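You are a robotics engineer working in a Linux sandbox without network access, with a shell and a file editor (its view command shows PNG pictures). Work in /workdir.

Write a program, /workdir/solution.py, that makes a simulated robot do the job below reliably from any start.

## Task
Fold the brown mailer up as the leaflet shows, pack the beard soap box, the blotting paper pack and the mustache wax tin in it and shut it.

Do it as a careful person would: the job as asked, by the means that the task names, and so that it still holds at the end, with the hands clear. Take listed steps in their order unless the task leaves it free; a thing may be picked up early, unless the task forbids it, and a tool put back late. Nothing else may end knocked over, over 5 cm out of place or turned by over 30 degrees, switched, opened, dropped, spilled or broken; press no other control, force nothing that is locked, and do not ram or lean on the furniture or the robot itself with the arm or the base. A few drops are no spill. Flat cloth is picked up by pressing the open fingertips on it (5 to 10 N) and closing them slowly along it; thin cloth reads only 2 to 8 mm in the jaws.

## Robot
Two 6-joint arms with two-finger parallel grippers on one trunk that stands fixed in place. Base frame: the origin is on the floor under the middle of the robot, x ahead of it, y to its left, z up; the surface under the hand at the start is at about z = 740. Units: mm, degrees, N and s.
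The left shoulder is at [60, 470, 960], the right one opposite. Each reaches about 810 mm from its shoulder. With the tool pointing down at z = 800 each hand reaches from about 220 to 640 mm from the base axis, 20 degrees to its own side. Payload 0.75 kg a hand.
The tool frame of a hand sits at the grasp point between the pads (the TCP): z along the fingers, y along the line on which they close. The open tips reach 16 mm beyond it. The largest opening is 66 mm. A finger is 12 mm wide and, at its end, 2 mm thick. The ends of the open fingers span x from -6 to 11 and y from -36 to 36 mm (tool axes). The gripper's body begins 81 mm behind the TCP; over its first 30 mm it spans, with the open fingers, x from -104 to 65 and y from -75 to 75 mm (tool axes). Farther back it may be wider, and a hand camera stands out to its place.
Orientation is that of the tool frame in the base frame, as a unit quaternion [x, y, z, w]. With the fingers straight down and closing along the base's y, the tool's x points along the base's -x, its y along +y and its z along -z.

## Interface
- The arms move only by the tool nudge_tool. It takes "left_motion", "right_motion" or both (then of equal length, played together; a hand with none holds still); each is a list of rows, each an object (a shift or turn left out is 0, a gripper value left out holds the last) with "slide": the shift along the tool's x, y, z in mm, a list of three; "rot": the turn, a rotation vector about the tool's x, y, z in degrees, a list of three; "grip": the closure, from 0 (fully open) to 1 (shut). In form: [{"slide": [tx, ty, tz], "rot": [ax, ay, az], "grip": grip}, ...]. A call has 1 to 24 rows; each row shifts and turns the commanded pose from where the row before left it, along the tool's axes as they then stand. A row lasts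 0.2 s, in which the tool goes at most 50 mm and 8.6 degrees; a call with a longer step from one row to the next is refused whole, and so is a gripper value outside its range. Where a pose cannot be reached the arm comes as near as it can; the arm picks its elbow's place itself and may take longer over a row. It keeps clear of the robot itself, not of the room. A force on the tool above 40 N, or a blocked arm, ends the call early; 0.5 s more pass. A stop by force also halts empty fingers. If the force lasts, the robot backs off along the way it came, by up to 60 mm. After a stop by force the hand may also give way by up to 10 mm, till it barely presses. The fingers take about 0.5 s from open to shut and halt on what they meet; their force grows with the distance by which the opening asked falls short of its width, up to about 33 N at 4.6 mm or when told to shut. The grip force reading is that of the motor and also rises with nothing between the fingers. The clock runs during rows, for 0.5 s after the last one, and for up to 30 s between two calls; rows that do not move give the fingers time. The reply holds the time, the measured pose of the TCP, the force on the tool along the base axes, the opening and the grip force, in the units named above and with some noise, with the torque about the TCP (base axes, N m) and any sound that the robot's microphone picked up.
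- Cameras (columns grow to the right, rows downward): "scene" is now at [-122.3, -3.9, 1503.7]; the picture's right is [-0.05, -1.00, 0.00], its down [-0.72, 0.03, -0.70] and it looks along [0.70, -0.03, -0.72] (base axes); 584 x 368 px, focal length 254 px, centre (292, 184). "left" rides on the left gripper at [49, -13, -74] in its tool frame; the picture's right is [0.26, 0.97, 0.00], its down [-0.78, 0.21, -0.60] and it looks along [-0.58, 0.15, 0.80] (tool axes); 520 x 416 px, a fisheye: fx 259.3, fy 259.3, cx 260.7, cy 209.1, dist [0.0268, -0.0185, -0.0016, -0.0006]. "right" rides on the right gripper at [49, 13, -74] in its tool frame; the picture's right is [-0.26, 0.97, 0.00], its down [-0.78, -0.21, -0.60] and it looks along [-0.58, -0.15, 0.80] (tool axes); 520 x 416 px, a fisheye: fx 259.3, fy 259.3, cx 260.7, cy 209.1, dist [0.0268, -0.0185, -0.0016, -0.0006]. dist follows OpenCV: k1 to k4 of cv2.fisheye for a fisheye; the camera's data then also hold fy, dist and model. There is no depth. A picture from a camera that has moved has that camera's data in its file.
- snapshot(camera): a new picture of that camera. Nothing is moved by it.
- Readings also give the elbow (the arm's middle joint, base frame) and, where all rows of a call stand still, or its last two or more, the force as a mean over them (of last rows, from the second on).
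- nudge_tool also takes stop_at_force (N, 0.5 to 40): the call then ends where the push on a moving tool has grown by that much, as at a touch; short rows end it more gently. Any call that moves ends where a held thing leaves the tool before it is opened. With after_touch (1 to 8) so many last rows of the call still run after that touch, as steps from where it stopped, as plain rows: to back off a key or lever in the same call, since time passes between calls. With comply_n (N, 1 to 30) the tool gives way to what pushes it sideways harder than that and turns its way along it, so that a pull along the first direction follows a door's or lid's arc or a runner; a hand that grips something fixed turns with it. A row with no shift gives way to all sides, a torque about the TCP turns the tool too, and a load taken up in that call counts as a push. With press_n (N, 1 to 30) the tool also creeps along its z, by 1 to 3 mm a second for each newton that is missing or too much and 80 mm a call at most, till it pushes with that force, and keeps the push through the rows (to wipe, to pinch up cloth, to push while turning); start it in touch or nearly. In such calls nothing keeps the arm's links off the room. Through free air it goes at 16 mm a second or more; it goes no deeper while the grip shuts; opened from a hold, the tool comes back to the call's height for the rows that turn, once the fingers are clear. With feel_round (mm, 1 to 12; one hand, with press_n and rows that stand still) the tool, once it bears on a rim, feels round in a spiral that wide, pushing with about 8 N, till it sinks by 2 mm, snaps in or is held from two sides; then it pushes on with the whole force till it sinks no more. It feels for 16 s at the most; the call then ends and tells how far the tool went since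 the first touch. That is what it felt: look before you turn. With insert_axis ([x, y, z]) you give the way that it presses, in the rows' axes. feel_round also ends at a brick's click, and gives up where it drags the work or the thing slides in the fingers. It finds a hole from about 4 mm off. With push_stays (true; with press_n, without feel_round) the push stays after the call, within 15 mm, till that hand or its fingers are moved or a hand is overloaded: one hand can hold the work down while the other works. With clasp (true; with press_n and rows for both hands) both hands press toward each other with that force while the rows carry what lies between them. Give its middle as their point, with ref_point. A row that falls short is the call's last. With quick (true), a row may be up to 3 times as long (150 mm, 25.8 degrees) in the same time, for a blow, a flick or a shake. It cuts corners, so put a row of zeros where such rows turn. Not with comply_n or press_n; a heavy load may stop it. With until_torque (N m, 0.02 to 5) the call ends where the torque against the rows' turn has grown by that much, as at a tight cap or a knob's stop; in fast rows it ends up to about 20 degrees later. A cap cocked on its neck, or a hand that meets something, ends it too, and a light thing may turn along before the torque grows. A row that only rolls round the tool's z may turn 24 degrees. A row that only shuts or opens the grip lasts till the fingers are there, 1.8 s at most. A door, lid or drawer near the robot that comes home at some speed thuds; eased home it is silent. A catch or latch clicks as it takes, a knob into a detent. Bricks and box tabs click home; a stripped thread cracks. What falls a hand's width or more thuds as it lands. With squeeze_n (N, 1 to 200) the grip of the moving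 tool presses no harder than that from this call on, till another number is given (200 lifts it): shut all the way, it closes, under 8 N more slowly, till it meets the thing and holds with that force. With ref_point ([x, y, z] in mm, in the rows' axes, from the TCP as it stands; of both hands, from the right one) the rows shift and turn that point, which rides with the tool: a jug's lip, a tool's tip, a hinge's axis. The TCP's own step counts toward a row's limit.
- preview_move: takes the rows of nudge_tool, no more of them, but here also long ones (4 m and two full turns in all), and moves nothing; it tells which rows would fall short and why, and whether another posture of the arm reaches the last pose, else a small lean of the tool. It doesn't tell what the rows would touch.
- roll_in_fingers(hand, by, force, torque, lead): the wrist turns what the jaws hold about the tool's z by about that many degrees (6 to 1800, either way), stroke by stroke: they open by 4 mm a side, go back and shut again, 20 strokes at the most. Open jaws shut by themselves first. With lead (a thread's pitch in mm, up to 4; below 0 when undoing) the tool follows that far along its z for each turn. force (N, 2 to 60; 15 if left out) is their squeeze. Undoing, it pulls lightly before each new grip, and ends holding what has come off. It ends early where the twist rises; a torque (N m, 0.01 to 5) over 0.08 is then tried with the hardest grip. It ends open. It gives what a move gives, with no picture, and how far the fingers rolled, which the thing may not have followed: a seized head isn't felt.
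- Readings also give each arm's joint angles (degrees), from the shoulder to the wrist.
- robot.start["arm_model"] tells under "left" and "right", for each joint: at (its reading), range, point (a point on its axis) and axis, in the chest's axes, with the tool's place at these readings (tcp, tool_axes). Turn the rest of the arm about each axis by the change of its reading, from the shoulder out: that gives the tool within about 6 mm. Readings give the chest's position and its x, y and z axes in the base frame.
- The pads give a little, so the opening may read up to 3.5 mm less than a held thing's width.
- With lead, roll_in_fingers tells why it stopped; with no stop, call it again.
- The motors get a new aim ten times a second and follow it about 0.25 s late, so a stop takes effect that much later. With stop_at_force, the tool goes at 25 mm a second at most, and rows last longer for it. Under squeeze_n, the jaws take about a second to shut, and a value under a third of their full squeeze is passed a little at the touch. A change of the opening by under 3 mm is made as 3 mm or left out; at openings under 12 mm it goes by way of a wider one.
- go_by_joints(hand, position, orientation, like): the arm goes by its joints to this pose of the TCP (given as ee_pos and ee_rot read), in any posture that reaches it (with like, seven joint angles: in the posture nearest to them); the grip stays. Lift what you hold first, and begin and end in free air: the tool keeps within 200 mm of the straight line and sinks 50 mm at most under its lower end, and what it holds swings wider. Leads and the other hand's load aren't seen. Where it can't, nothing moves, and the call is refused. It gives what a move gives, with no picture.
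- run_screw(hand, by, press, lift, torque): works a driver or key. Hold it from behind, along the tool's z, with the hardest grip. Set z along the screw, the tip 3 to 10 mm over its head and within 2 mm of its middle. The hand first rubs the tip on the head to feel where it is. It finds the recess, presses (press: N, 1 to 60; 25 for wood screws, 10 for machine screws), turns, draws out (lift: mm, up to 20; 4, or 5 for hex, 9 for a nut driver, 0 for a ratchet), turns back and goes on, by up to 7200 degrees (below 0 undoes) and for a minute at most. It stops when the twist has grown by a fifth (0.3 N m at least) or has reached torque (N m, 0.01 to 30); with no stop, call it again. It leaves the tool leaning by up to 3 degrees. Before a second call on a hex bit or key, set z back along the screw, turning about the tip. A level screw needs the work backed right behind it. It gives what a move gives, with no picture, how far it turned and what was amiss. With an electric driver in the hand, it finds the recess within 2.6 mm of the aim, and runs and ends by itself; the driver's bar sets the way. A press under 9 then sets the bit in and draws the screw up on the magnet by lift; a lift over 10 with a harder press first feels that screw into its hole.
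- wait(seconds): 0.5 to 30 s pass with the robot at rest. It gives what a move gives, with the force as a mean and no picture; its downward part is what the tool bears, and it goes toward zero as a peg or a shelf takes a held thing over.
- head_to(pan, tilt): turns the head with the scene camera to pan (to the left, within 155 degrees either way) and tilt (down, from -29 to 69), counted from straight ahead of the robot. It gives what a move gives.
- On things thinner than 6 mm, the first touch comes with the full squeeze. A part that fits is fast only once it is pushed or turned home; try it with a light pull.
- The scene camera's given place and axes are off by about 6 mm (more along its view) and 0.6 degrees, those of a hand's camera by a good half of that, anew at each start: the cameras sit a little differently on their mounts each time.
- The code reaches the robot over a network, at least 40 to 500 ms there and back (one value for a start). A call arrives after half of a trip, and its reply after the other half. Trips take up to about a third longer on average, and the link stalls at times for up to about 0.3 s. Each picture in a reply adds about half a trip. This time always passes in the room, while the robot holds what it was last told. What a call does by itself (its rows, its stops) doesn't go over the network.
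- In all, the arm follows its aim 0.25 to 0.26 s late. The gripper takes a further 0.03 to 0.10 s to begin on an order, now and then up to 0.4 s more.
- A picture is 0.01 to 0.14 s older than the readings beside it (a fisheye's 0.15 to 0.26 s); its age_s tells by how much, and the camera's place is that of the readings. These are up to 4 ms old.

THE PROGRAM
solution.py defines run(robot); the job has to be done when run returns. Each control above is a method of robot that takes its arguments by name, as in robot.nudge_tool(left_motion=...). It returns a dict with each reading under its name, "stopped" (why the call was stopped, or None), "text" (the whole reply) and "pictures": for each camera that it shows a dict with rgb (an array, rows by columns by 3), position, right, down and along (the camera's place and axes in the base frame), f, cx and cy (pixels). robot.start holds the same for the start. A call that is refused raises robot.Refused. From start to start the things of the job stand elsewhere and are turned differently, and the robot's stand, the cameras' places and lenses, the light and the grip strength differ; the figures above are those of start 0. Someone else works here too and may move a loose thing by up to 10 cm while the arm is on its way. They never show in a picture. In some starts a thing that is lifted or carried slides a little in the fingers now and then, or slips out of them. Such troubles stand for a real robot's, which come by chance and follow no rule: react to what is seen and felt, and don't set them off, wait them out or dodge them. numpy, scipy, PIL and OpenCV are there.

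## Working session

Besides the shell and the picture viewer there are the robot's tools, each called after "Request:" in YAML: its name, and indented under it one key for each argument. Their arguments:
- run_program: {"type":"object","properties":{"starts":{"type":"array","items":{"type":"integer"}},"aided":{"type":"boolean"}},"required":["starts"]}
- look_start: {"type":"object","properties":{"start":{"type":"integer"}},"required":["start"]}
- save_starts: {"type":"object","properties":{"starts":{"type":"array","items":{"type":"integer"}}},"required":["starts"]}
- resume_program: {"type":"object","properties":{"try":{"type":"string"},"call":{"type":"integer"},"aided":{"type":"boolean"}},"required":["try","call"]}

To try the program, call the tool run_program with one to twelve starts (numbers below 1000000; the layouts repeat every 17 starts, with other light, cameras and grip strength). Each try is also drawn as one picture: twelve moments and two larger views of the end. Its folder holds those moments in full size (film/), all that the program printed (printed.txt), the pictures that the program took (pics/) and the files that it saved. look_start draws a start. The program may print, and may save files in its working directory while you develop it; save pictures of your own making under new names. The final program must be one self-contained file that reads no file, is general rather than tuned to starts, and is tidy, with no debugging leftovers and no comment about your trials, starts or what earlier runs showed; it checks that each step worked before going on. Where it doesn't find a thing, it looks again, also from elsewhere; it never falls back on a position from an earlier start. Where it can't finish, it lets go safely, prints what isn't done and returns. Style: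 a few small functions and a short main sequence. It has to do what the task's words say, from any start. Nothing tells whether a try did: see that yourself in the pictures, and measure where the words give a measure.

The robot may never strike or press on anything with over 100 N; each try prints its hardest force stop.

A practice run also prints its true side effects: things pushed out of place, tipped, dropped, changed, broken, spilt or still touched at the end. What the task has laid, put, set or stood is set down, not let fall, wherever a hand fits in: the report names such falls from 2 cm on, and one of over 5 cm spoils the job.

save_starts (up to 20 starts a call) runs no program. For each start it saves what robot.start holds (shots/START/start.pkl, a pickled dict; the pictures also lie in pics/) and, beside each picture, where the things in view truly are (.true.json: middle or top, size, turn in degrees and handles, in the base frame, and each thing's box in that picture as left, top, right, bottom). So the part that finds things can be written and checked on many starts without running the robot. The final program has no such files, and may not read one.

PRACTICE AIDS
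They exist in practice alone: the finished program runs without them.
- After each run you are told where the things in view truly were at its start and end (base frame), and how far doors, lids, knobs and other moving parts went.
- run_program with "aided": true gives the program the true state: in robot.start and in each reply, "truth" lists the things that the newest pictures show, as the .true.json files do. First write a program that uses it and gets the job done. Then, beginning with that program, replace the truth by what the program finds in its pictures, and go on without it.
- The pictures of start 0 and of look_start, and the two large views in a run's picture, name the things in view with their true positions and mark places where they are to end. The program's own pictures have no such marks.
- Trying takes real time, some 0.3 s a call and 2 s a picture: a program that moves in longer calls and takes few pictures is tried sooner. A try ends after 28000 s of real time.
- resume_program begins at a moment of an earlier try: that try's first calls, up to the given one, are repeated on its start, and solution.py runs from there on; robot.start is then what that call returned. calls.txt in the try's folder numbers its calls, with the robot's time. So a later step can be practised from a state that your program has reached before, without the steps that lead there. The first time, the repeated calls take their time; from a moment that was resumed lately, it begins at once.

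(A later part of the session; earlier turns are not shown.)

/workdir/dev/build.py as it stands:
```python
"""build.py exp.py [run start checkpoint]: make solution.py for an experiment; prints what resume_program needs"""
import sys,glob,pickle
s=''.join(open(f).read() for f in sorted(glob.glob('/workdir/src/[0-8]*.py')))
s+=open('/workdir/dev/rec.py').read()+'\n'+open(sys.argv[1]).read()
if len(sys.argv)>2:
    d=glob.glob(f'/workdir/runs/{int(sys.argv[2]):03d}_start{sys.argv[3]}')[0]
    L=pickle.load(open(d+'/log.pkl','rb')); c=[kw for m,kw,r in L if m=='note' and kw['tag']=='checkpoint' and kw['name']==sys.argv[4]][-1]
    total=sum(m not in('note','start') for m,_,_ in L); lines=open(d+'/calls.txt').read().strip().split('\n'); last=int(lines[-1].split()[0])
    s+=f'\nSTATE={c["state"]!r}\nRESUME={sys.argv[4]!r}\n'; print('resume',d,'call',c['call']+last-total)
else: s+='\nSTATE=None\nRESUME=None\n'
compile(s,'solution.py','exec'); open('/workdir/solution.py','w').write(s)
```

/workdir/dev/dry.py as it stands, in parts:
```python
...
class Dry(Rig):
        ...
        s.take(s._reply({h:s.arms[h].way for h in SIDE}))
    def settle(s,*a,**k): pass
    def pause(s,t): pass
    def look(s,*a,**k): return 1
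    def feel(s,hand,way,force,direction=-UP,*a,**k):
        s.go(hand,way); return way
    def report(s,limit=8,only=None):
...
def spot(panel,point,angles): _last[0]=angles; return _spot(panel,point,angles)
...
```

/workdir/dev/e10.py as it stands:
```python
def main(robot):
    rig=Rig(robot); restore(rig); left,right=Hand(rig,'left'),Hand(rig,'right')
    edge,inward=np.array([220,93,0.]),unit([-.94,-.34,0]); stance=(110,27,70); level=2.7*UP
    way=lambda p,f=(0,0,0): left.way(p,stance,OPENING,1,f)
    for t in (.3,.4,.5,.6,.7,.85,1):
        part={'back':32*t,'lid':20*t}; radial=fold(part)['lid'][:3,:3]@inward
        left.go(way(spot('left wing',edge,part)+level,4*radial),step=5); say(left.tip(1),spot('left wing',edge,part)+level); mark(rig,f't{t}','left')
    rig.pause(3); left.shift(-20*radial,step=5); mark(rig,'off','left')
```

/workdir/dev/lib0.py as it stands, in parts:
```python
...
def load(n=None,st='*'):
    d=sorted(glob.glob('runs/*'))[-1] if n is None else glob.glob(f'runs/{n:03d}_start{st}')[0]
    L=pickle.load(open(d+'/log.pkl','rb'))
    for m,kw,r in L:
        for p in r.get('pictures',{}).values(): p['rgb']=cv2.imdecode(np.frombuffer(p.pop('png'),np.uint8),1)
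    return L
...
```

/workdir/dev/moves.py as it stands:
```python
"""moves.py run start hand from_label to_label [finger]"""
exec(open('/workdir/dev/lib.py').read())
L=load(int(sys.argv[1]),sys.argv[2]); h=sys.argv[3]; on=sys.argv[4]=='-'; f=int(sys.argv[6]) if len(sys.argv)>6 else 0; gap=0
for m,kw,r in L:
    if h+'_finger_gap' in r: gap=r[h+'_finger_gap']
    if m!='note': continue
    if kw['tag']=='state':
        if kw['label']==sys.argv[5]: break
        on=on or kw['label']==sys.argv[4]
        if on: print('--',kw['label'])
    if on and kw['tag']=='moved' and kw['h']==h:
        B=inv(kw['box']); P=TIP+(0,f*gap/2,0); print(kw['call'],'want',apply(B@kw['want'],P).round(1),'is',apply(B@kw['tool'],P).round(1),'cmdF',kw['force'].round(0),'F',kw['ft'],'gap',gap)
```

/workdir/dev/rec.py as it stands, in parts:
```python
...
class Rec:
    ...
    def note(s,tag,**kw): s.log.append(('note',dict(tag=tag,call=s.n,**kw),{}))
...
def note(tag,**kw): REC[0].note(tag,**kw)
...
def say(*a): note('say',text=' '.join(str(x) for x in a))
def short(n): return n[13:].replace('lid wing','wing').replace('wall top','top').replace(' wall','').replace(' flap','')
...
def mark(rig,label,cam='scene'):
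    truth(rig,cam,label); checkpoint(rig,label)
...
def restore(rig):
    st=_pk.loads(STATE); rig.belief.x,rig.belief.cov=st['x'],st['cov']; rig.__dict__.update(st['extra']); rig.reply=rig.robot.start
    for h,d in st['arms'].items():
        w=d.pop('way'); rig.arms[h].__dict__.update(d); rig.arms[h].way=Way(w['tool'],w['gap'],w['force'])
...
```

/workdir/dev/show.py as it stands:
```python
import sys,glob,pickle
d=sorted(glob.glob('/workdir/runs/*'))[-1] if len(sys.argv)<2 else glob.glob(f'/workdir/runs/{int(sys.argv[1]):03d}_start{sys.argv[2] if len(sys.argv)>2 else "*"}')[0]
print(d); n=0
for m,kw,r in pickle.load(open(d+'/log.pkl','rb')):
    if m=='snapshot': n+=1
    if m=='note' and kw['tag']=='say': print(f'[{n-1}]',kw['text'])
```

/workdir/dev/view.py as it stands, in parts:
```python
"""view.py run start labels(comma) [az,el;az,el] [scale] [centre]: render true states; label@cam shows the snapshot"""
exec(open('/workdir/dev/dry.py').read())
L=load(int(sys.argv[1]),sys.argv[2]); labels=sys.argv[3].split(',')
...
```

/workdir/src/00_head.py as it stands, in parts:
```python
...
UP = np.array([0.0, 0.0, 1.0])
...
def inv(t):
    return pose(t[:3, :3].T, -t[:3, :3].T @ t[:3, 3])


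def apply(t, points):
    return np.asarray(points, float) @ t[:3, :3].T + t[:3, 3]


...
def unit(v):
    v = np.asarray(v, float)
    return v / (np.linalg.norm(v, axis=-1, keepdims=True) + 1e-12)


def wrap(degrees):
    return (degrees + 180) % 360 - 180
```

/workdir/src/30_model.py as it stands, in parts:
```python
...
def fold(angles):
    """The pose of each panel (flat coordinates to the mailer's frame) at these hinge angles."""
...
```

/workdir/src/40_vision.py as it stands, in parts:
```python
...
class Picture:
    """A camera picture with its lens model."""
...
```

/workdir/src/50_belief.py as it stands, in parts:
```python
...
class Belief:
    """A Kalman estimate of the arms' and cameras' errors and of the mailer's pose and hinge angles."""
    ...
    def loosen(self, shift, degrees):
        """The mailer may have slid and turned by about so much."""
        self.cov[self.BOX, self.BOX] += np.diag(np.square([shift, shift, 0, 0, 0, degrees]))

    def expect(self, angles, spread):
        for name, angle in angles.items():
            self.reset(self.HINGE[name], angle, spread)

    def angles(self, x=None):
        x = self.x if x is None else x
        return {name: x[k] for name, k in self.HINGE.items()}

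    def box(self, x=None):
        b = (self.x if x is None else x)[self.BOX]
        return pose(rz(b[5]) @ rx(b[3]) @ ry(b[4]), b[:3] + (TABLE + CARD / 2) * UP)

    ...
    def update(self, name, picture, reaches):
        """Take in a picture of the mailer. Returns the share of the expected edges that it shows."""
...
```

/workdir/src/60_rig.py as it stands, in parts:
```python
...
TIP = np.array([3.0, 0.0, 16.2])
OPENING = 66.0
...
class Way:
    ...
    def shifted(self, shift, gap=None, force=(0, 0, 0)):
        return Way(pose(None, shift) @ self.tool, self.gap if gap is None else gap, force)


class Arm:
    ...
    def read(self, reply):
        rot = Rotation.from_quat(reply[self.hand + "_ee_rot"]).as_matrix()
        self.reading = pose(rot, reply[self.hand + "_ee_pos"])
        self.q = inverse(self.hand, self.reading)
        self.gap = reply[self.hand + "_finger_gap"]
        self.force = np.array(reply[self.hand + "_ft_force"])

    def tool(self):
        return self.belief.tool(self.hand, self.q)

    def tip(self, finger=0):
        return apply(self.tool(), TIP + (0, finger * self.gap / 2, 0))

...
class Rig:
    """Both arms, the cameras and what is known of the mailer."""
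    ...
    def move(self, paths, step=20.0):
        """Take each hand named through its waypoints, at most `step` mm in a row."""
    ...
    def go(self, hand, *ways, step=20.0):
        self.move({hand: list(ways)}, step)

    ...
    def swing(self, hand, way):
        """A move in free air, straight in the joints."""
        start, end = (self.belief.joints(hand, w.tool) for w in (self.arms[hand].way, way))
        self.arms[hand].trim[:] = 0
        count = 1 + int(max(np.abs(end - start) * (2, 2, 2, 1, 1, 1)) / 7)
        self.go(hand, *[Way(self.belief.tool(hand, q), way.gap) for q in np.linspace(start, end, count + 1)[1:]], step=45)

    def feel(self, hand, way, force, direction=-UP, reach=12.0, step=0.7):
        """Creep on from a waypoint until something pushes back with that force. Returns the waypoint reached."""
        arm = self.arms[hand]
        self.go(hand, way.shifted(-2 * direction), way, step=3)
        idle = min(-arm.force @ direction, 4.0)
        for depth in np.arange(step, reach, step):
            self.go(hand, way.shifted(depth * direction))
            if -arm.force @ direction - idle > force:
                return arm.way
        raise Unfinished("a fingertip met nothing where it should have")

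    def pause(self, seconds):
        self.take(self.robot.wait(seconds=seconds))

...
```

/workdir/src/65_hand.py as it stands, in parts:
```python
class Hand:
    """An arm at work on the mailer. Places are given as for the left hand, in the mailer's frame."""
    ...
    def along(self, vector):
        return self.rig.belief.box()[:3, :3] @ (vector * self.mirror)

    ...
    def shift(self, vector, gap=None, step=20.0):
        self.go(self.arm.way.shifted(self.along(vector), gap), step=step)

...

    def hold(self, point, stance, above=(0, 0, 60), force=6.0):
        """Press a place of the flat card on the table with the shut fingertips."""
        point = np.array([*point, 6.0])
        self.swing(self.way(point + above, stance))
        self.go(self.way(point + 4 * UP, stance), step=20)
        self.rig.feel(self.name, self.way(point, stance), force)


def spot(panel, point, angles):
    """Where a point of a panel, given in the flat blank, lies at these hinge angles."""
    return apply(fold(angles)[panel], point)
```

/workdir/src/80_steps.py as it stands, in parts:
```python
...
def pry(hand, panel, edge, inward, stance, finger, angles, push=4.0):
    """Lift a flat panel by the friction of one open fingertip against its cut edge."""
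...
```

View /tmp/a.png

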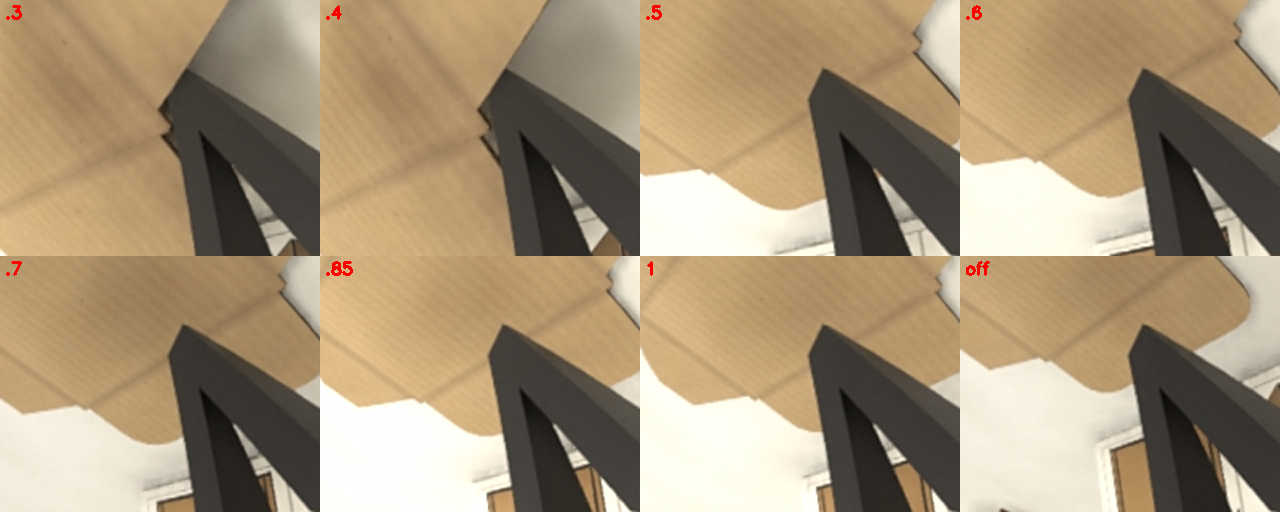

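```bash
cd /workdir; python3 - <<'E'
exec(open('/workdir/dev/lib.py').read())
L=load(14,15)
for m,kw,r in L[:60]:
    if m!='note': print(m,list(r.get('pictures',{})),len(r.get('truth') or []),end=' | ')
print()
for m,kw,r in L:
    if m=='note' and kw['tag']=='moved' and 16<kw['call']<26: print(kw['call'],kw['h'],apply(kw['want'],TIP).round(1),apply(kw['tool'],TIP).round(1),kw['ft'])
E
python3 dev/moves.py 14 15 right looked pried
```

```text
start [] 16 | nudge_tool [] 16 | nudge_tool [] 16 | nudge_tool [] 16 | nudge_tool [] 16 | nudge_tool [] 16 | nudge_tool [] 16 | nudge_tool [] 16 | nudge_tool [] 16 | nudge_tool [] 16 | nudge_tool [] 16 | nudge_tool [] 16 | nudge_tool [] 16 | nudge_tool [] 16 | nudge_tool [] 16 | nudge_tool [] 16 | nudge_tool [] 16 | nudge_tool [] 16 | nudge_tool [] 16 | nudge_tool [] 16 | nudge_tool [] 16 | nudge_tool [] 16 | nudge_tool [] 16 | nudge_tool [] 16 | nudge_tool [] 16 | nudge_tool [] 16 | nudge_tool [] 16 | snapshot ['scene'] 16 | snapshot ['scene'] 16 | 
17 right [ 326.1 -125.3  746.7] [ 327.  -124.6  745.9] [-1.2, -1.8, 1.8]
18 right [ 326.1 -125.3  746. ] [ 326.8 -124.6  745.2] [-0.9, -1.4, 2.0]
19 right [ 326.1 -125.3  745.3] [ 326.9 -124.4  744.7] [-1.0, -2.0, 1.5]
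20 right [ 326.1 -125.3  744.6] [ 327.3 -124.7  744. ] [-1.2, -1.6, 1.3]
21 right [ 326.1 -125.3  743.9] [ 327.4 -124.5  743.8] [-1.5, -1.9, 2.3]
22 right [ 326.1 -125.3  743.2] [ 327.5 -124.4  743.8] [-0.8, -1.4, 1.9]
23 right [ 326.1 -125.3  742.5] [ 327.7 -124.2  743.6] [-2.4, -2.9, 5.6]
24 right [ 326.1 -125.3  741.8] [ 327.6 -123.7  743.5] [-3.1, -4.5, 7.9]
25 left [290.  120.  740.4] [293.9 120.  743.8] [2.8, -2.2, 0.1]
25 right [ 290.  -120.   741.8] [ 293.1 -120.1  743.6] [3.1, 1.0, -2.0]
-- looked
33 want [-30.   5.  66.] is [-29.6   5.5  65.6] cmdF [0. 0. 0.] F [-1.2, -1.8, 1.9] gap 0.0
34 want [-30.   5.  10.] is [-29.6   6.2   9.5] cmdF [0. 0. 0.] F [-0.3, -1.9, 0.5] gap 0.0
35 want [-30.   5.   6.] is [-29.6   6.6   6. ] cmdF [0. 0. 0.] F [-0.1, -1.6, 2.1] gap 0.0
36 want [-30.    5.    5.3] is [-29.5   6.8   5.4] cmdF [0. 0. 0.] F [-1.4, -1.8, 2.2] gap 0.0
37 want [-30.    5.    4.6] is [-29.4   7.1   5.5] cmdF [0. 0. 0.] F [-1.1, -1.7, 2.3] gap 0.0
38 want [-30.    5.    3.9] is [-29.1   7.4   5.6] cmdF [0. 0. 0.] F [-1.2, -2.3, 4.0] gap 0.0
39 want [-30.    5.    3.2] is [-28.9   7.6   5.5] cmdF [0. 0. 0.] F [-1.3, -2.1, 4.3] gap 0.0
40 want [-30.    5.    2.5] is [-28.8   7.9   5.5] cmdF [0. 0. 0.] F [-0.6, -3.3, 6.4] gap 0.0
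41 want [-30.    5.    1.8] is [-28.8   8.4   5.3] cmdF [0. 0. 0.] F [-1.6, -3.9, 8.1] gap 0.0
42 want [-30.    5.    1.1] is [-28.7   8.6   5.3] cmdF [0. 0. 0.] F [-1.5, -3.7, 7.0] gap 0.0
43 want [-30.    5.    0.4] is [-28.5   8.9   5.1] cmdF [0. 0. 0.] F [-2.5, -4.1, 9.3] gap 0.0
```

```bash
cd /workdir; python3 - <<'E'
exec(open('/workdir/dev/lib.py').read())
L=load(16,15)
for m,kw,r in L:
    T=r.get('truth')
    if T: print(m,[t['now'] for t in T if t['name'].endswith('back wall')],end=' ')
E
cat >> dev/rec.py <<'E'
def now(rig,*names):
    t=rig.robot.last.get('truth') or []; d={short(x['name']):x['now'] for x in t if 'now' in x}; return [d.get(n) for n in names]
E
cat > dev/e11.py <<'E'
def attempt(rig,hand,panel,edge,inward,stance,finger,angles,push,ts=(.1,.2,.3,.4,.5,.6,.7,.85,1),rise=.6):
    edge,inward=np.array([*edge,0.]),unit([*inward,0])
    way=lambda p,f=(0,0,0): hand.way(p,stance,OPENING,finger,f)
    outside=edge-7*inward
    hand.swing(way(outside+60*UP)); hand.go(way(outside+20*UP)); rig.belief.loosen(3,1); s=rig.look(hand.name)
    hand.go(way(outside+8*UP)); rig.feel(hand.name,way(outside+4*UP),2.0); level=(hand.tip(finger)[2]+rise)*UP
    hand.go(way(edge+level),way(edge+level,push*inward),step=2); say('TRY',stance,push,'share',round(s,2),'level',level[2].round(1),'tip',hand.tip(finger),'F',hand.arm.force); out=[]
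    for t in ts:
        part={k:v*t for k,v in angles.items()}; radial=fold(part)[panel][:3,:3]@inward
        hand.go(way(spot(panel,edge,part)+level,push*radial),step=5); a=now(rig,*angles); out.append(a)
        if t>.15 and a[0]<1.5: break
    say(out); hand.shift(-25*radial,step=5); hand.shift(40*UP); return a[0]>5
def main(robot):
    rig=Rig(robot); restore(rig); left,right=Hand(rig,'left'),Hand(rig,'right'); A={'back':32,'lid':20}
    for stance,push,edge in (((110,27,70),7,(218.5,97)),((150,55,60),4,(218,99)),((150,55,60),7,(218,99))):
        if attempt(rig,left,'left wing',edge,(-.94,-.34),stance,1,A,push): break
    mark(rig,'end')
E
cat > /tmp/d.py <<'E'
exec(open('/workdir/dev/dry.py').read())
rig=Dry((301,2,2)); left,right=Hand(rig,'left'),Hand(rig,'right')
for st in ((150,55,60),(160,52,68)):
    mark(rig,str(st)); pry(left,'left wing',(218,99),(-.94,-.34),st,1,{'back':32,'lid':20}); rig.belief.expect({'back':0,'lid':0},1)
rig.report()
E
python3 /tmp/d.py;python3 dev/build.py dev/e11.py 16 15 off
```

```text
start [5.3] nudge_tool [8.3] snapshot [8.3] nudge_tool [11.2] snapshot [11.2] nudge_tool [0.7] snapshot [0.7] nudge_tool [0.7] snapshot [0.7] nudge_tool [0.7] snapshot [0.7] nudge_tool [0.7] snapshot [0.7] nudge_tool [0.7] snapshot [0.7] wait [0.7] nudge_tool [0.7] snapshot [0.7] (150, 55, 60) [0-85] l: reach 586 roll 1..56 bend 80..85 twist -22..25
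     l:tip+/Lwing 1@66, l:f+/Lwing 6@66
(160, 52, 68) [86-128] l: reach 564 roll 55..57 bend 70..82 twist -19..-13
     l:tip+/Lwing 2@109, l:f+/Lwing 6@109
resume /workdir/runs/016_start15 call 109
```

Request:
resume_program:
  try: "016_start15"
  call: 109
  aided: true

```text
start 15: the program ran to its end; ended at 172 s after 26 calls; force stops 0; side effects: worder box is still touched; picture: runs/017_start15/film.png
truly, at the start (base frame, mm): brown mailer middle [318.0, -7.0, 741.0], turned -86.0 degrees; beard soap box middle [407.0, 363.0, 750.0], turned -117.0 degrees; brown mailer inside top [322.0, -7.0, 743.0], turned -86.0 degrees; blotting paper pack middle [553.0, 312.0, 749.0], turned 105.0 degrees; mustache wax tin middle [384.0, -289.0, 749.0], turned -163.0 degrees; brown mailer left inner wall middle [305.0, 186.0, 741.0], turned to 0.0 degrees (shut 90.0, open 0.0); brown mailer left wall top middle [307.0, 152.0, 741.0], turned to 0.0 degrees (shut 90.0, open 0.0); brown mailer right front ear middle [239.0, -128.0, 741.0], turned to -0.0 degrees (shut 90.0, open 0.0); brown mailer right outer wall middle [326.0, -132.0, 741.0], turned to -0.0 degrees (shut 90.0, open 0.0); brown mailer left back ear middle [397.0, 113.0, 741.0], turned to 0.0 degrees (shut 90.0, open 0.0); brown mailer front wall middle [230.0, -13.0, 741.0], turned to 0.0 degrees (shut 90.0, open 0.0); brown mailer left outer wall middle [309.0, 117.0, 741.0], turned to -0.0 degrees (shut 90.0, open 0.0); brown mailer right wall top middle [328.0, -167.0, 741.0], turned to 0.0 degrees (shut 90.0, open 0.0); brown mailer right inner wall middle [331.0, -201.0, 741.0], turned to 0.0 degrees (shut 90.0, open 0.0); brown mailer right back ear middle [412.0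, -116.0, 741.0], turned to 0.0 degrees (shut 90.0, open 0.0); brown mailer left lid wing middle [485.0, 109.0, 741.0], turned to 0.0 degrees (shut 90.0, open 0.0)
truly, at the end (base frame, mm): brown mailer middle [294.0, 2.0, 741.0], turned -87.0 degrees; beard soap box middle [407.0, 363.0, 750.0], turned -117.0 degrees; brown mailer inside top [298.0, 2.0, 743.0], turned -87.0 degrees; blotting paper pack middle [553.0, 312.0, 749.0], turned 105.0 degrees; mustache wax tin middle [384.0, -289.0, 749.0], turned -163.0 degrees; brown mailer front wall middle [206.0, -2.0, 742.0], turned to 0.3 degrees (shut 90.0, open 0.0); brown mailer back wall middle [382.0, 5.0, 746.0], turned to 8.2 degrees (shut 90.0, open 0.0); brown mailer right outer wall middle [299.0, -123.0, 742.0], turned to 0.1 degrees (shut 90.0, open 0.0); brown mailer right front ear middle [212.0, -117.0, 742.0], turned to 0.0 degrees (shut 90.0, open 0.0); brown mailer left outer wall middle [288.0, 126.0, 741.0], turned to 0.0 degrees (shut 90.0, open 0.0); brown mailer left front ear middle [202.0, 113.0, 742.0], turned to 0.0 degrees (shut 90.0, open 0.0); brown mailer right back ear middle [385.0, -109.0, 746.0], turned to -0.0 degrees (shut 90.0, open 0.0); brown mailer right wall top middle [301.0, -158.0, 742.0], turned to -0.0 degrees (shut 90.0, open 0.0); brown mailer left back ear middle [375.0, 120.0, 746.0], turned to -0.0 degrees (shut 90.0, open 0.0); brown mailer left wall top middle [287.0, 161.0, 742.0], turned to 0.0 degrees (shut 90.0, open 0.0); brown mailer left lid wing middle [463.0, 114.0, 757.0], turned to 0.3 degrees (shut 90.0, open 0.0)
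truly, parts that move: brown mailer left inner wall turns from 90 (shut) to 0 (open) degrees: 0 at the start, 0 to 0 on the way, 0 at the end; brown mailer left wall top turns from 90 (shut) to 0 (open) degrees: 0 at the start, 0 to 0 on the way, 0 at the end; brown mailer right front ear turns from 90 (shut) to 0 (open) degrees: -0 at the start, -0 to -0 on the way, 0 at the end; brown mailer right outer wall turns from 90 (shut) to 0 (open) degrees: -0 at the start, -0 to 0.1 on the way, 0.1 at the end; brown mailer left back ear turns from 90 (shut) to 0 (open) degrees: 0 at the start, 0 to 0 on the way, -0 at the end; brown mailer front wall turns from 90 (shut) to 0 (open) degrees: 0 at the start, 0 to 0.3 on the way, 0.3 at the end; brown mailer left outer wall turns from 90 (shut) to 0 (open) degrees: -0 at the start, -0 to 0.1 on the way, 0 at the end; brown mailer right wall top turns from 90 (shut) to 0 (open) degrees: 0 at the start, 0 to 0 on the way, -0 at the end
```

```bash
cd /workdir; python3 dev/show.py
```

```text
/workdir/runs/017_start15
[0] TRY (110, 27, 70) 7 share 0.81 level 2.4 tip [215.2  98.9   2.4] F [ 9.   0.6 -1.9]
[0] [[2.4, 1.7], [5.2, 4.0], [8.1, 6.6], [10.1, 8.8], [13.3, 10.8], [16.4, 12.4], [21.1, 12.5], [27.7, 12.6], [34.1, 12.6]]
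[1] T end back 8 | box 294 2 741 3 0 bel [300.2   4.1   2.4] F [ 0  0 -2] [-3 -2  7]
```

```bash
cd /workdir; python3 - <<'E'
s=open('/workdir/src/65_hand.py').read()
a=s.index('    def hold('); b=s.index('def spot(')
s=s[:a]+'''    def hold(self, point, stance, force=10.0, above=(0, 0, 60)):
        """Press a place of the flat card on the table with the shut fingertips."""
        point = np.array([*point, 7.0])
        self.swing(self.way(point + above, stance))
        self.go(self.way(point + 4 * UP, stance), step=20)
        touch = self.rig.feel(self.name, self.way(point, stance), 2.0)
        self.go(touch.shifted((0, 0, 0), force=-force * UP))


'''+s[b:]
open('/workdir/src/65_hand.py','w').write(s)
s=open('/workdir/src/60_rig.py').read()
s=s.replace("""            if -arm.force @ direction - idle > force:
                return arm.way
""","""            if -arm.force @ direction - idle > force:
                return way.shifted(direction * (direction @ (arm.tool() - way.tool)[:3] @ (*TIP, 1)))
""").replace("Returns the waypoint reached.","Returns where it touches.")
open('/workdir/src/60_rig.py','w').write(s)
E
cat > src/80_steps.py <<'E'
# ---------------------------------------------------------------- folding

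NEAR, BENCH = (290, 0), (378, 0)


def drag(rig, hands, centre):
    """Slide the mailer to a place and square it, a fingertip on each flat side wall."""
    for hand in hands:
        hand.hold((-10, 125), (180, 30, 90), 8)
    start, paths = rig.belief.box(), {hand.name: [] for hand in hands}
    for x in np.linspace(rig.belief.x[Belief.BOX], [*centre, 0, 0, 0, 0], 6)[1:]:
        rig.belief.x[Belief.BOX] = x
        for hand in hands:
            tip = apply(hand.arm.way.tool, TIP)
            shift = apply(rig.belief.box() @ inv(start), tip) - tip
            paths[hand.name].append(hand.arm.way.shifted(shift, force=2.5 * unit(shift) - 8 * UP))
    rig.move(paths, step=6)
    mark(rig, f'drag{centre[0]}')
    rig.belief.loosen(6, 2)
    rig.move({hand.name: [hand.arm.way.shifted(0 * UP), hand.arm.way.shifted(60 * UP)] for hand in hands})


def pry(hand, panel, edge, inward, stance, finger, angles, push):
    """Lift a flat panel by the friction of one open fingertip against its cut edge."""
    rig, edge, inward = hand.rig, np.array([*edge, 0.0]), unit([*inward, 0])

    def way(point, force=(0, 0, 0)):
        return hand.way(point, stance, OPENING, finger, force)

    outside = edge - 7 * inward
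    hand.swing(way(outside + 60 * UP))
    hand.go(way(outside + 25 * UP))
    rig.belief.loosen(3, 1)
    rig.look(hand.name)
    hand.go(way(outside + 9 * UP))
    rig.feel(hand.name, way(outside + 5 * UP), 2.0)
    level = (hand.tip(finger)[2] + 0.6) * UP
    hand.go(way(edge + level), way(edge + level, push * inward), step=2)
    arc = []
    for t in (0.1, 0.25, 0.5, 0.75, 1):
        part = {name: t * angle for name, angle in angles.items()}
        radial = fold(part)[panel][:3, :3] @ inward
        arc.append(way(spot(panel, edge, part) + level, push * radial))
    hand.go(*arc, step=5)
    rig.pause(4)
    mark(rig, 'pry ' + panel)
    hand.shift(-20 * radial, step=5)
    rig.belief.loosen(4, 1.5)


def behind_lid(hand, back):
    point = spot("tuck", (243, 62, -10), {"back": back, "lid": min(12, back / 2)})
    return hand.way(point, (90, np.interp(back, (10, 30), (50, 80)), 90))


def lift_lid(rig, left, right):
    right.hold((-30, -5), (-90, 35, 90), 12)
    pry(left, "left wing", (218.5, 97), (-0.94, -0.34), (110, 27, 70), 1, {"back": 42, "lid": 13}, 7)
    rig.belief.expect({"back": 18, "lid": 3}, 6)
    say(rig.look("left"), rig.look("scene", (7, 4, 3, 2)))
    mark(rig, 'pried')
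    left.shift((10, 60, 0))
    left.swing(left.way((243, 130, 40), (90, 50, 90)))
    left.go(left.way((243, 100, 12), (90, 50, 90)), left.way((243, 62, 12), (90, 50, 90)))
    left.go(*[behind_lid(left, a) for a in (15, 30, 45, 60, 72, 82)])
    rig.pause(3)
    mark(rig, 'lifted')
    left.go(*[behind_lid(left, a) for a in (65, 50, 35)])
    left.shift((0, 100, 0))
    right.shift((0, 40, 60))
    rig.belief.expect({"back": 45, "lid": 3}, 6)
    rig.belief.loosen(4, 2)
    say(rig.look("scene", (7, 4, 3, 2)))
    mark(rig, 'released')


def crease_back(rig, left, right):
    right.hold((-20, 130), (180, 45, 90), 12)
    left.swing(behind_lid(left, 40).shifted(left.along((0, 100, 0))))
    left.go(*[behind_lid(left, a) for a in (40, 55, 70, 85, 100, 115, 130, 140, 148)])
    rig.pause(6)
    mark(rig, 'over')
    left.go(*[behind_lid(left, a) for a in (130, 115, 100, 85, 70)])
    left.shift((0, 100, 0))
    rig.belief.expect({"back": 87, "lid": 3}, 6)
    rig.belief.loosen(6, 3)
    say(rig.look("scene", (7, 4, 3, 2)))
    mark(rig, 'back')
E
cat > /tmp/d.py <<'E'
exec(open('/workdir/dev/dry.py').read())
rig=Dry((317,-7,4)); left,right=Hand(rig,'left'),Hand(rig,'right')
drag(rig,(left,right),NEAR); lift_lid(rig,left,right); drag(rig,(left,right),BENCH); crease_back(rig,left,right)
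rig.report(5)
E
python3 /tmp/d.py
```

```text
 [0-109] l: reach 412 roll 1..83 bend 18..80 twist -27..25 r: reach 412 roll 1..73 bend 23..80 twist -26..25
drag290 [110-237] l: reach 545 roll 29..83 bend 18..65 twist -53..3 r: reach 404 roll 53..75 bend 17..28 twist -26..104
     l:tip+/Lwing 2@224
pry left wing [238-240] l: reach 512 roll 28..29 bend 65..67 twist -45..-45
pried [241-324] l: reach 536 roll 29..112 bend 49..67 twist -146..-46
     l:f-/lid 3@310, l:f-/tuck 0@289, l:f+/tuck 0@289, l:tip-/tuck 0@292, l:tip+/tuck 0@292
lifted [325-368] l: reach 476 roll 93..111 bend 63..74 twist -145..-136 r: reach 400 roll 62..74 bend 17..21 twist 82..91
     l:tip-/tuck 0@334, l:f-/tuck 0@325, l:f-/lid 3@335, l:f+/tuck 0@344, l:tip+/tuck 3@345
released [369-471] l: reach 442 roll 54..93 bend 21..73 twist -138..-1 r: reach 392 roll 54..78 bend 21..29 twist -26..88
     l:tip-/Lwing 0@378, l:tip+/Lwing 0@378, l:f+/Lwing 3@379
drag378 [472-604] l: reach 545 roll 45..131 bend 29..75 twist -172..2 r: reach 393 roll 45..92 bend 29..38 twist -51..2
     l:tip+/Lwing 4@534, l:tip-/tuck 0@552, l:tip+/tuck 3@552, l:f+/tuck 0@553, l:f-/tuck 0@553, l:f-/lid 3@557, r:rail/Rwing 4@585
over [605-653] l: reach 466 roll 92..130 bend 63..74 twist -171..-130
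     l:tip+/tuck 3@605, l:f+/tuck 3@605, l:tip-/tuck 1@615, l:f-/tuck 0@606, r:rail/Rwing 4@618
```

```bash
cd /workdir; python3 - <<'E'
s=open('/workdir/src/80_steps.py').read()
s=s.replace('return hand.way(point, (90, np.interp(back, (10, 30), (50, 80)), 90))','return hand.way(point, (np.interp(back, (40, 130), (90, 160)), np.interp(back, (10, 30), (50, 80)), 90))')
s=s.replace("""    left.shift((0, 100, 0))
    right.shift((0, 40, 60))""","""    left.shift((0, 100, 0))
    left.shift((-150, 20, 0))
    right.shift((0, 40, 60))""").replace("(-20, 130), (180, 45, 90), 12","(-15, 138), (180, 45, 90), 12")
s=s.replace("""    left.swing(behind_lid(left, 40)""","""    left.shift((0, 60, 0))
    left.swing(behind_lid(left, 40)""")
open('/workdir/src/80_steps.py','w').write(s)
E
python3 /tmp/d.py | tail -8; cat > dev/e8.py <<'E'
SHOW_BELIEF=True
def main(robot):
    rig=Rig(robot); restore(rig); left,right=Hand(rig,'left'),Hand(rig,'right')
    drag(rig,(left,right),NEAR); say(rig.look('scene',(7,4,3,2)),rig.look('left'),rig.look('right')); mark(rig,'near')
    lift_lid(rig,left,right)
    drag(rig,(left,right),BENCH); say(rig.look('scene',(7,4,3,2)),rig.look('left'),rig.look('right')); mark(rig,'bench')
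    crease_back(rig,left,right)
E
python3 dev/build.py dev/e8.py 6 15 cal
```

```text
     l:f-/lid 3@310, l:f-/tuck 0@289, l:f+/tuck 0@289, l:tip-/tuck 0@292, l:tip+/tuck 0@292
lifted [325-387] l: reach 476 roll 93..111 bend 63..76 twist -163..-114 r: reach 400 roll 62..74 bend 17..21 twist 82..91
     l:tip+/tuck 3@345, l:f+/tuck 0@344, l:tip-/tuck 0@338, l:f-/tuck 0@325, l:f-/lid 3@340
released [388-487] l: reach 392 roll 54..101 bend 21..75 twist -160..-1 r: reach 392 roll 54..78 bend 21..29 twist -26..88
drag378 [488-623] l: reach 545 roll 45..131 bend 29..75 twist -126..2 r: reach 393 roll 45..91 bend 29..38 twist -51..2
     l:tip-/tuck 0@571, l:tip+/tuck 1@613, l:f+/tuck 0@611, l:f-/tuck 0@572, l:f-/lid 3@575
over [624-672] l: reach 467 roll 92..130 bend 63..74 twist -110..-91
     l:tip+/tuck 1@626, l:f+/tuck 0@625, l:tip-/tuck 0@649, l:f-/tuck 0@642
resume /workdir/runs/006_start15 call 20
```

Request:
resume_program:
  try: "006_start15"
  call: 20
  aided: true

```text
start 15: the program ran to its end; ended at 225 s after 112 calls; force stops 0; side effects: worder box right side is still touched; picture: runs/018_start15/film.png
truly, at the start (base frame, mm): brown mailer middle [318.0, -7.0, 741.0], turned -86.0 degrees; beard soap box middle [407.0, 363.0, 750.0], turned -117.0 degrees; brown mailer inside top [322.0, -7.0, 743.0], turned -86.0 degrees; blotting paper pack middle [553.0, 312.0, 749.0], turned 105.0 degrees; mustache wax tin middle [384.0, -289.0, 749.0], turned -163.0 degrees; brown mailer left inner wall middle [305.0, 186.0, 741.0], turned to 0.0 degrees (shut 90.0, open 0.0); brown mailer left wall top middle [307.0, 152.0, 741.0], turned to 0.0 degrees (shut 90.0, open 0.0); brown mailer right front ear middle [239.0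, -128.0, 741.0], turned to -0.0 degrees (shut 90.0, open 0.0); brown mailer right outer wall middle [326.0, -132.0, 741.0], turned to -0.0 degrees (shut 90.0, open 0.0); brown mailer left back ear middle [397.0, 113.0, 741.0], turned to 0.0 degrees (shut 90.0, open 0.0); brown mailer front wall middle [230.0, -13.0, 741.0], turned to 0.0 degrees (shut 90.0, open 0.0); brown mailer left outer wall middle [309.0, 117.0, 741.0], turned to -0.0 degrees (shut 90.0, open 0.0); brown mailer right wall top middle [328.0, -167.0, 741.0], turned to 0.0 degrees (shut 90.0, open 0.0); brown mailer right inner wall middle [331.0, -201.0, 741.0], turned to 0.0 degrees (shut 90.0, open 0.0); brown mailer right back ear middle [412.0, -116.0, 741.0], turned to 0.0 degrees (shut 90.0, open 0.0); brown mailer left lid wing middle [485.0, 109.0, 741.0], turned to 0.0 degrees (shut 90.0, open 0.0)
truly, at the end (base frame, mm): brown mailer middle [373.0, -4.0, 741.0], turned -90.0 degrees; beard soap box middle [407.0, 363.0, 750.0], turned -117.0 degrees; brown mailer inside top [377.0, -4.0, 743.0], turned -90.0 degrees; blotting paper pack middle [553.0, 312.0, 749.0], turned 105.0 degrees; mustache wax tin middle [384.0, -289.0, 749.0], turned -163.0 degrees; brown mailer right wall top middle [374.0, -164.0, 741.0], turned to 1.0 degrees (shut 90.0, open 0.0); brown mailer right outer wall middle [373.0, -129.0, 741.0], turned to -0.1 degrees (shut 90.0, open 0.0); brown mailer right inner wall middle [374.0, -199.0, 742.0], turned to -0.0 degrees (shut 90.0, open 0.0); brown mailer right front ear middle [287.0, -120.0, 742.0], turned to 0.1 degrees (shut 90.0, open 0.0); brown mailer right back ear middle [460.0, -119.0, 742.0], turned to 0.1 degrees (shut 90.0, open 0.0); brown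 mailer front wall middle [285.0, -5.0, 742.0], turned to 0.1 degrees (shut 90.0, open 0.0); brown mailer back wall middle [461.0, -4.0, 742.0], turned to -0.0 degrees (shut 90.0, open 0.0); brown mailer right lid wing middle [548.0, -109.0, 742.0], turned to 0.0 degrees (shut 90.0, open 0.0); brown mailer left back ear middle [458.0, 111.0, 742.0], turned to 0.1 degrees (shut 90.0, open 0.0); brown mailer left lid wing middle [547.0, 102.0, 742.0], turned to 0.9 degrees (shut 90.0, open 0.0); brown mailer left inner wall middle [371.0, 190.0, 742.0], turned to -0.0 degrees (shut 90.0, open 0.0)
truly, parts that move: brown mailer left inner wall turns from 90 (shut) to 0 (open) degrees: 0 at the start, 0 to 0 on the way, -0 at the end; brown mailer left wall top turns from 90 (shut) to 0 (open) degrees: 0 at the start, 0 to 1.1 on the way, 1 at the end; brown mailer right front ear turns from 90 (shut) to 0 (open) degrees: -0 at the start, -0 to 0.1 on the way, 0.1 at the end; brown mailer right outer wall turns from 90 (shut) to 0 (open) degrees: -0 at the start, -0.1 to -0 on the way, -0.1 at the end; brown mailer left back ear turns from 90 (shut) to 0 (open) degrees: 0 at the start, 0 to 0.1 on the way, 0.1 at the end; brown mailer front wall turns from 90 (shut) to 0 (open) degrees: 0 at the start, 0 to 0.1 on the way, 0.1 at the end; brown mailer left outer wall turns from 90 (shut) to 0 (open) degrees: -0 at the start, -0.1 to 0.2 on the way, -0 at the end; brown mailer right wall top turns from 90 (shut) to 0 (open) degrees: 0 at the start, 0 to 1 on the way, 1 at the end
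```

```bash
cd /workdir; python3 dev/show.py
```

```text
/workdir/runs/018_start15
[0] T drag290  | box 295 -2 741 1 0 bel [290.   0.   0.] F [ 3 -1  6] [4 1 4]
[3] 0.9442567567567568 0.7175398633257403 0.8158640226628895
[4] T near  | box 295 -2 742 1 0 bel [294.8  -0.4   0.9] F [ 1  0 -2] [ 1  0 -3]
[6] T pry left wing  | box 277 -8 741 0 0 bel [294.2   0.2   0.7] F [ 2 -3  0] [0 2 3]
[8] 0.8903394255874674 0.9166666666666666
[9] T pried  | box 277 -8 741 0 0 bel [277.1  -6.2   0.3] F [ 0 -1 -1] [0 0 3]
[10] T lifted  | box 277 -8 741 0 0 bel [277.1  -6.2   0.3] F [ 2 -1 -2] [-1  1  3]
[11] 0.4636752136752137
[12] T released back 0(53) | box 277 -12 742 0 0 bel [277.5 -11.    0.4] F [ 1  0 -3] [ 2  3 -3]
[13] T drag378  | box 371 -5 741 0 0 bel [378.   0.   0.] F [-10   4  17] [-8 -5 17]
[16] 0.6026272577996716 0.4369158878504673 0.455188679245283
[17] T bench  | box 372 -5 741 0 0 bel [372.1  -3.3   0.5] F [ 0 -1 -2] [ 0  0 -2]
[18] T over back -0(49) | box 372 -5 741 0 0 bel [372.1  -3.3   0.5] F [0 0 2] [-5 -3 22]
[19] 0.6768707482993197
[20] T back back -0(87) | box 373 -4 741 0 0 bel [372.5  -2.9   0.5] F [ 4 -1 -2] [-4 -4 22]
```

```bash
cd /workdir; python3 dev/moves.py 18 15 right near lifted; python3 dev/moves.py 18 15 right bench back;  python3 dev/moves.py 18 15 right released drag378
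```

```text
-- near
29 want [-30.   5.  67.] is [-30.3   5.1  65.7] cmdF [0. 0. 0.] F [-1.7, -2.0, 1.5] gap 0.0
30 want [-30.   5.  11.] is [-30.6   5.    9.6] cmdF [0. 0. 0.] F [-0.3, -1.6, 2.7] gap 0.0
31 want [-30.   5.   7.] is [-30.3   5.5   5.6] cmdF [0. 0. 0.] F [-1.9, -2.8, 1.8] gap 0.0
32 want [-30.    5.    6.3] is [-30.1   5.8   5.6] cmdF [0. 0. 0.] F [-0.1, -1.8, 3.4] gap 0.0
33 want [-30.    5.    5.6] is [-29.7   6.3   5.4] cmdF [0. 0. 0.] F [-1.9, -2.1, 3.5] gap 0.0
34 want [-30.    5.    4.9] is [-29.5   6.5   5.3] cmdF [0. 0. 0.] F [-1.0, -1.8, 2.9] gap 0.0
35 want [-30.    5.    4.2] is [-29.5   6.8   5.5] cmdF [0. 0. 0.] F [-1.4, -3.3, 5.0] gap 0.0
36 want [-30.    5.    5.5] is [-29.5   6.5   5.4] cmdF [  0.   0. -12.] F [1.1, 2.9, 4.3] gap 0.0
-- pry left wing
-- pried
-- bench
93 want [ -15. -138.   67.] is [ -13.8 -138.9   67.2] cmdF [0. 0. 0.] F [2.4, 1.6, -1.3] gap 0.0
94 want [ -15. -138.   11.] is [ -14.7 -140.2    8.9] cmdF [0. 0. 0.] F [-2.1, -1.0, 1.3] gap 0.0
95 want [ -15. -138.    7.] is [ -13.4 -140.3    4.6] cmdF [0. 0. 0.] F [-2.5, -0.4, 1.6] gap 0.0
96 want [ -15.  -138.     6.3] is [ -13.2 -140.2    4.7] cmdF [0. 0. 0.] F [-1.8, -1.5, 1.7] gap 0.0
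97 want [ -15.  -138.     5.6] is [ -13.1 -140.1    3.5] cmdF [0. 0. 0.] F [-1.5, -1.4, 1.6] gap 0.0
98 want [ -15.  -138.     4.9] is [ -12.9 -139.9    3.5] cmdF [0. 0. 0.] F [-1.8, -1.0, 1.6] gap 0.0
99 want [ -15.  -138.     4.2] is [ -12.9 -140.1    2.8] cmdF [0. 0. 0.] F [-2.5, -1.4, 2.8] gap 0.0
100 want [ -15.  -138.     3.5] is [ -12.6 -139.9    2.7] cmdF [0. 0. 0.] F [-3.9, -1.1, 5.1] gap 0.0
101 want [ -15.  -138.     2.7] is [ -12.1 -139.8    1.9] cmdF [  0.   0. -12.] F [-5.4, -5.2, 25.4] gap 0.0
-- over
-- released
77 want [ -10. -125.   67.] is [  -9.3 -124.8   67.7] cmdF [0. 0. 0.] F [1.7, 2.2, -0.9] gap 0.0
78 want [ -10. -125.   11.] is [  -9.3 -126.1   10.1] cmdF [0. 0. 0.] F [-1.5, -0.4, 1.6] gap 0.0
79 want [ -10. -125.    7.] is [  -8.2 -126.     5.6] cmdF [0. 0. 0.] F [-1.1, -2.2, 2.1] gap 0.0
80 want [ -10.  -125.     6.3] is [  -7.9 -125.6    5.2] cmdF [0. 0. 0.] F [-0.6, -1.5, 1.7] gap 0.0
81 want [ -10.  -125.     5.6] is [  -7.8 -125.2    4.4] cmdF [0. 0. 0.] F [-1.3, -0.6, 1.2] gap 0.0
82 want [ -10.  -125.     4.9] is [  -7.8 -125.5    2.7] cmdF [0. 0. 0.] F [-0.2, -1.1, 1.2] gap 0.0
83 want [ -10.  -125.     4.2] is [  -7.7 -125.2    2.7] cmdF [0. 0. 0.] F [-0.5, -1.0, 1.3] gap 0.0
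84 want [ -10.  -125.     3.5] is [  -7.5 -124.9    2.2] cmdF [0. 0. 0.] F [-2.0, -2.7, 4.6] gap 0.0
85 want [ -10.  -125.     2.2] is [  -6.6 -123.7    1.7] cmdF [ 0.  0. -8.] F [-0.5, -2.3, 14.7] gap 0.0
86 want [ -10.  -125.     2.2] is [ -12.1 -125.     1.8] cmdF [ 2.  0. -8.] F [-7.8, -5.0, 17.0] gap 0.0
```

```bash
cd /workdir; python3 - <<'E'
s=open('/workdir/src/65_hand.py').read()
a=s.index("        touch = self.rig.feel"); b=s.index('def spot(')
s=s[:a]+'''        self.rig.feel(self.name, self.way(point, stance), 2.0)
        self.rig.press(self.name, force)


'''+s[b:]
open('/workdir/src/65_hand.py','w').write(s)
s=open('/workdir/src/60_rig.py').read()
s=s.replace("""                return way.shifted(direction * (direction @ (arm.tool() - way.tool)[:3] @ (*TIP, 1)))
""","""                return
""").replace(" Returns where it touches.","")
s=s.replace("""    def pause(self""",'''    def press(self, hand, force):
        """Bear down with a hand that touches, until it reads about that force."""
        arm = self.arms[hand]
        for _ in range(5):
            if arm.force[2] > force - 1.5:
                break
            self.go(hand, arm.way.shifted(0 * UP, force=arm.way.force - 0.5 * (force - arm.force[2]) * UP))

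    def pause(self''')
open('/workdir/src/60_rig.py','w').write(s)
s=open('/workdir/src/80_steps.py').read()
s=s.replace("force=2.5 * unit(shift) - 8 * UP","force=hand.arm.way.force + 4 * unit(shift) - 2 * UP").replace("(180, 30, 90), 8)","(180, 30, 90), 9)")
s=s.replace('''say(rig.look("left"), rig.look("scene", (7, 4, 3, 2)))''','survey(rig, "left")').replace('''say(rig.look("scene", (7, 4, 3, 2)))''','survey(rig)')
open('/workdir/src/80_steps.py','w').write(s)
E
cat >> dev/rec.py <<'E'
def survey(rig,*cams):
    """stand-in: hinge angles from the truth, the pose from the pictures"""
    names=('scene',*cams); P=[]; d={}
    for c in names:
        r=rig.robot.snapshot(camera=c); P.append(Picture(r['pictures'][c])); d.update({short(t['name']):t['now'] for t in r['truth'] if 'now' in t})
        b=[t for t in r['truth'] if t['name']=='brown mailer']
        if b: box=b[0]
    note('survey',angles=dict(d),prior=rig.belief.angles(),box=box,x=rig.belief.x.copy(),cov=rig.belief.cov.copy(),names=names)
    rig.belief.expect(d,0.3)
    if np.hypot(*(rig.belief.x[Belief.BOX][:2]-box['centre'][:2]))>8: rig.belief.x[Belief.BOX][:2]=box['centre'][:2]; rig.belief.x[53]=wrap(box['yaw']+90); say('JUMPED')
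    say('shares',*[round(rig.belief.update(c,p,(7,4,3,2) if c=='scene' else (12,7,4,3)),2) for c,p in zip(names,P)])
E
echo 'def survey(*a,**k): pass' >> dev/dry.py; sed -i 's/    def settle(s,\*a,\*\*k): pass/    def settle(s,*a,**k): pass\n    def press(s,*a,**k): pass/' dev/dry.py
cat > dev/e8.py <<'E'
SHOW_BELIEF=False
def main(robot):
    rig=Rig(robot); restore(rig); left,right=Hand(rig,'left'),Hand(rig,'right')
    lift_lid(rig,left,right)
    drag(rig,(left,right),BENCH); survey(rig,'left','right'); mark(rig,'bench')
    crease_back(rig,left,right)
E
python3 dev/build.py dev/e8.py 18 15 near
```

```text
resume /workdir/runs/018_start15 call 48
```

Request:
resume_program:
  try: "018_start15"
  call: 48
  aided: true

```text
start 15: the program ran to its end; ended at 232 s after 95 calls; force stops 0; side effects: worder box right side is still touched; picture: runs/019_start15/film.png
truly, at the start (base frame, mm): brown mailer middle [318.0, -7.0, 741.0], turned -86.0 degrees; beard soap box middle [407.0, 363.0, 750.0], turned -117.0 degrees; brown mailer inside top [322.0, -7.0, 743.0], turned -86.0 degrees; blotting paper pack middle [553.0, 312.0, 749.0], turned 105.0 degrees; mustache wax tin middle [384.0, -289.0, 749.0], turned -163.0 degrees; brown mailer left inner wall middle [305.0, 186.0, 741.0], turned to 0.0 degrees (shut 90.0, open 0.0); brown mailer left wall top middle [307.0, 152.0, 741.0], turned to 0.0 degrees (shut 90.0, open 0.0); brown mailer right front ear middle [239.0, -128.0, 741.0], turned to -0.0 degrees (shut 90.0, open 0.0); brown mailer right outer wall middle [326.0, -132.0, 741.0], turned to -0.0 degrees (shut 90.0, open 0.0); brown mailer left back ear middle [397.0, 113.0, 741.0], turned to 0.0 degrees (shut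 90.0, open 0.0); brown mailer front wall middle [230.0, -13.0, 741.0], turned to 0.0 degrees (shut 90.0, open 0.0); brown mailer left outer wall middle [309.0, 117.0, 741.0], turned to -0.0 degrees (shut 90.0, open 0.0); brown mailer right wall top middle [328.0, -167.0, 741.0], turned to 0.0 degrees (shut 90.0, open 0.0); brown mailer right inner wall middle [331.0, -201.0, 741.0], turned to 0.0 degrees (shut 90.0, open 0.0); brown mailer right back ear middle [412.0, -116.0, 741.0], turned to 0.0 degrees (shut 90.0, open 0.0); brown mailer left lid wing middle [485.0, 109.0, 741.0], turned to 0.0 degrees (shut 90.0, open 0.0)
truly, at the end (base frame, mm): brown mailer middle [373.0, -3.0, 741.0], turned -90.0 degrees; beard soap box middle [407.0, 363.0, 750.0], turned -117.0 degrees; brown mailer inside top [377.0, -3.0, 743.0], turned -90.0 degrees; blotting paper pack middle [553.0, 312.0, 749.0], turned 105.0 degrees; mustache wax tin middle [384.0, -289.0, 749.0], turned -163.0 degrees; brown mailer right wall top middle [374.0, -163.0, 741.0], turned to 0.5 degrees (shut 90.0, open 0.0); brown mailer right outer wall middle [374.0, -128.0, 741.0], turned to -0.1 degrees (shut 90.0, open 0.0); brown mailer right inner wall middle [374.0, -197.0, 742.0], turned to -0.0 degrees (shut 90.0, open 0.0); brown mailer right front ear middle [287.0, -118.0, 742.0], turned to 0.0 degrees (shut 90.0, open 0.0); brown mailer right back ear middle [460.0, -117.0, 742.0], turned to 0.0 degrees (shut 90.0, open 0.0); brown mailer front wall middle [285.0, -3.0, 742.0], turned to 0.1 degrees (shut 90.0, open 0.0); brown mailer back wall middle [461.0, -2.0, 742.0], turned to -0.0 degrees (shut 90.0, open 0.0); brown mailer right lid wing middle [548.0, -107.0, 742.0], turned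 to 0.0 degrees (shut 90.0, open 0.0); brown mailer left back ear middle [459.0, 113.0, 742.0], turned to 0.0 degrees (shut 90.0, open 0.0); brown mailer left lid wing middle [547.0, 103.0, 742.0], turned to 0.3 degrees (shut 90.0, open 0.0); brown mailer left inner wall middle [372.0, 191.0, 742.0], turned to -0.0 degrees (shut 90.0, open 0.0)
truly, parts that move: brown mailer left inner wall turns from 90 (shut) to 0 (open) degrees: 0 at the start, 0 to 0 on the way, -0 at the end; brown mailer left wall top turns from 90 (shut) to 0 (open) degrees: 0 at the start, 0 to 0.4 on the way, 0.4 at the end; brown mailer right front ear turns from 90 (shut) to 0 (open) degrees: -0 at the start, -0 to 0.1 on the way, 0 at the end; brown mailer right outer wall turns from 90 (shut) to 0 (open) degrees: -0 at the start, -0.1 to 0.3 on the way, -0.1 at the end; brown mailer left back ear turns from 90 (shut) to 0 (open) degrees: 0 at the start, 0 to 0.1 on the way, 0 at the end; brown mailer front wall turns from 90 (shut) to 0 (open) degrees: 0 at the start, 0 to 0.2 on the way, 0.1 at the end; brown mailer left outer wall turns from 90 (shut) to 0 (open) degrees: -0 at the start, -0 to -0 on the way, -0 at the end; brown mailer right wall top turns from 90 (shut) to 0 (open) degrees: 0 at the start, 0 to 0.5 on the way, 0.5 at the end
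```

```bash
cd /workdir; python3 dev/show.py
```

```text
/workdir/runs/019_start15
[1] T pry left wing  | box 294 0 741 1 0 bel [294.8   1.    0.7] F [ 3 -2 -1] [-2 -2 12]
[3] shares 0.93 0.91
[4] T pried  | box 294 0 741 1 0 bel [293.4   1.3   1.3] F [ 1  0 -1] [-2 -2 12]
[5] T lifted  | box 294 0 741 1 0 bel [293.4   1.3   1.3] F [ 2 -1 -3] [-1 -1 11]
[6] shares 0.92
[7] T released  | box 293 -4 742 2 0 bel [292.7  -1.9   1.7] F [ 2  0 -2] [ 1  2 -1]
[8] T drag378  | box 373 -3 741 0 0 bel [378.   0.   0.] F [-5  1  9] [-6 -1 11]
[11] shares 0.98 0.74 0.79
[12] T bench  | box 373 -3 742 0 0 bel [372.5  -1.6   0.3] F [ 1  0 -3] [ 0  0 -2]
[13] T over  | box 373 -3 741 0 0 bel [372.5  -1.6   0.3] F [1 0 0] [-4 -4 13]
[14] shares 0.96
[15] T back  | box 373 -3 741 0 0 bel [372.9  -0.9   0.5] F [ 3 -2 -2] [-4 -3 14]
```

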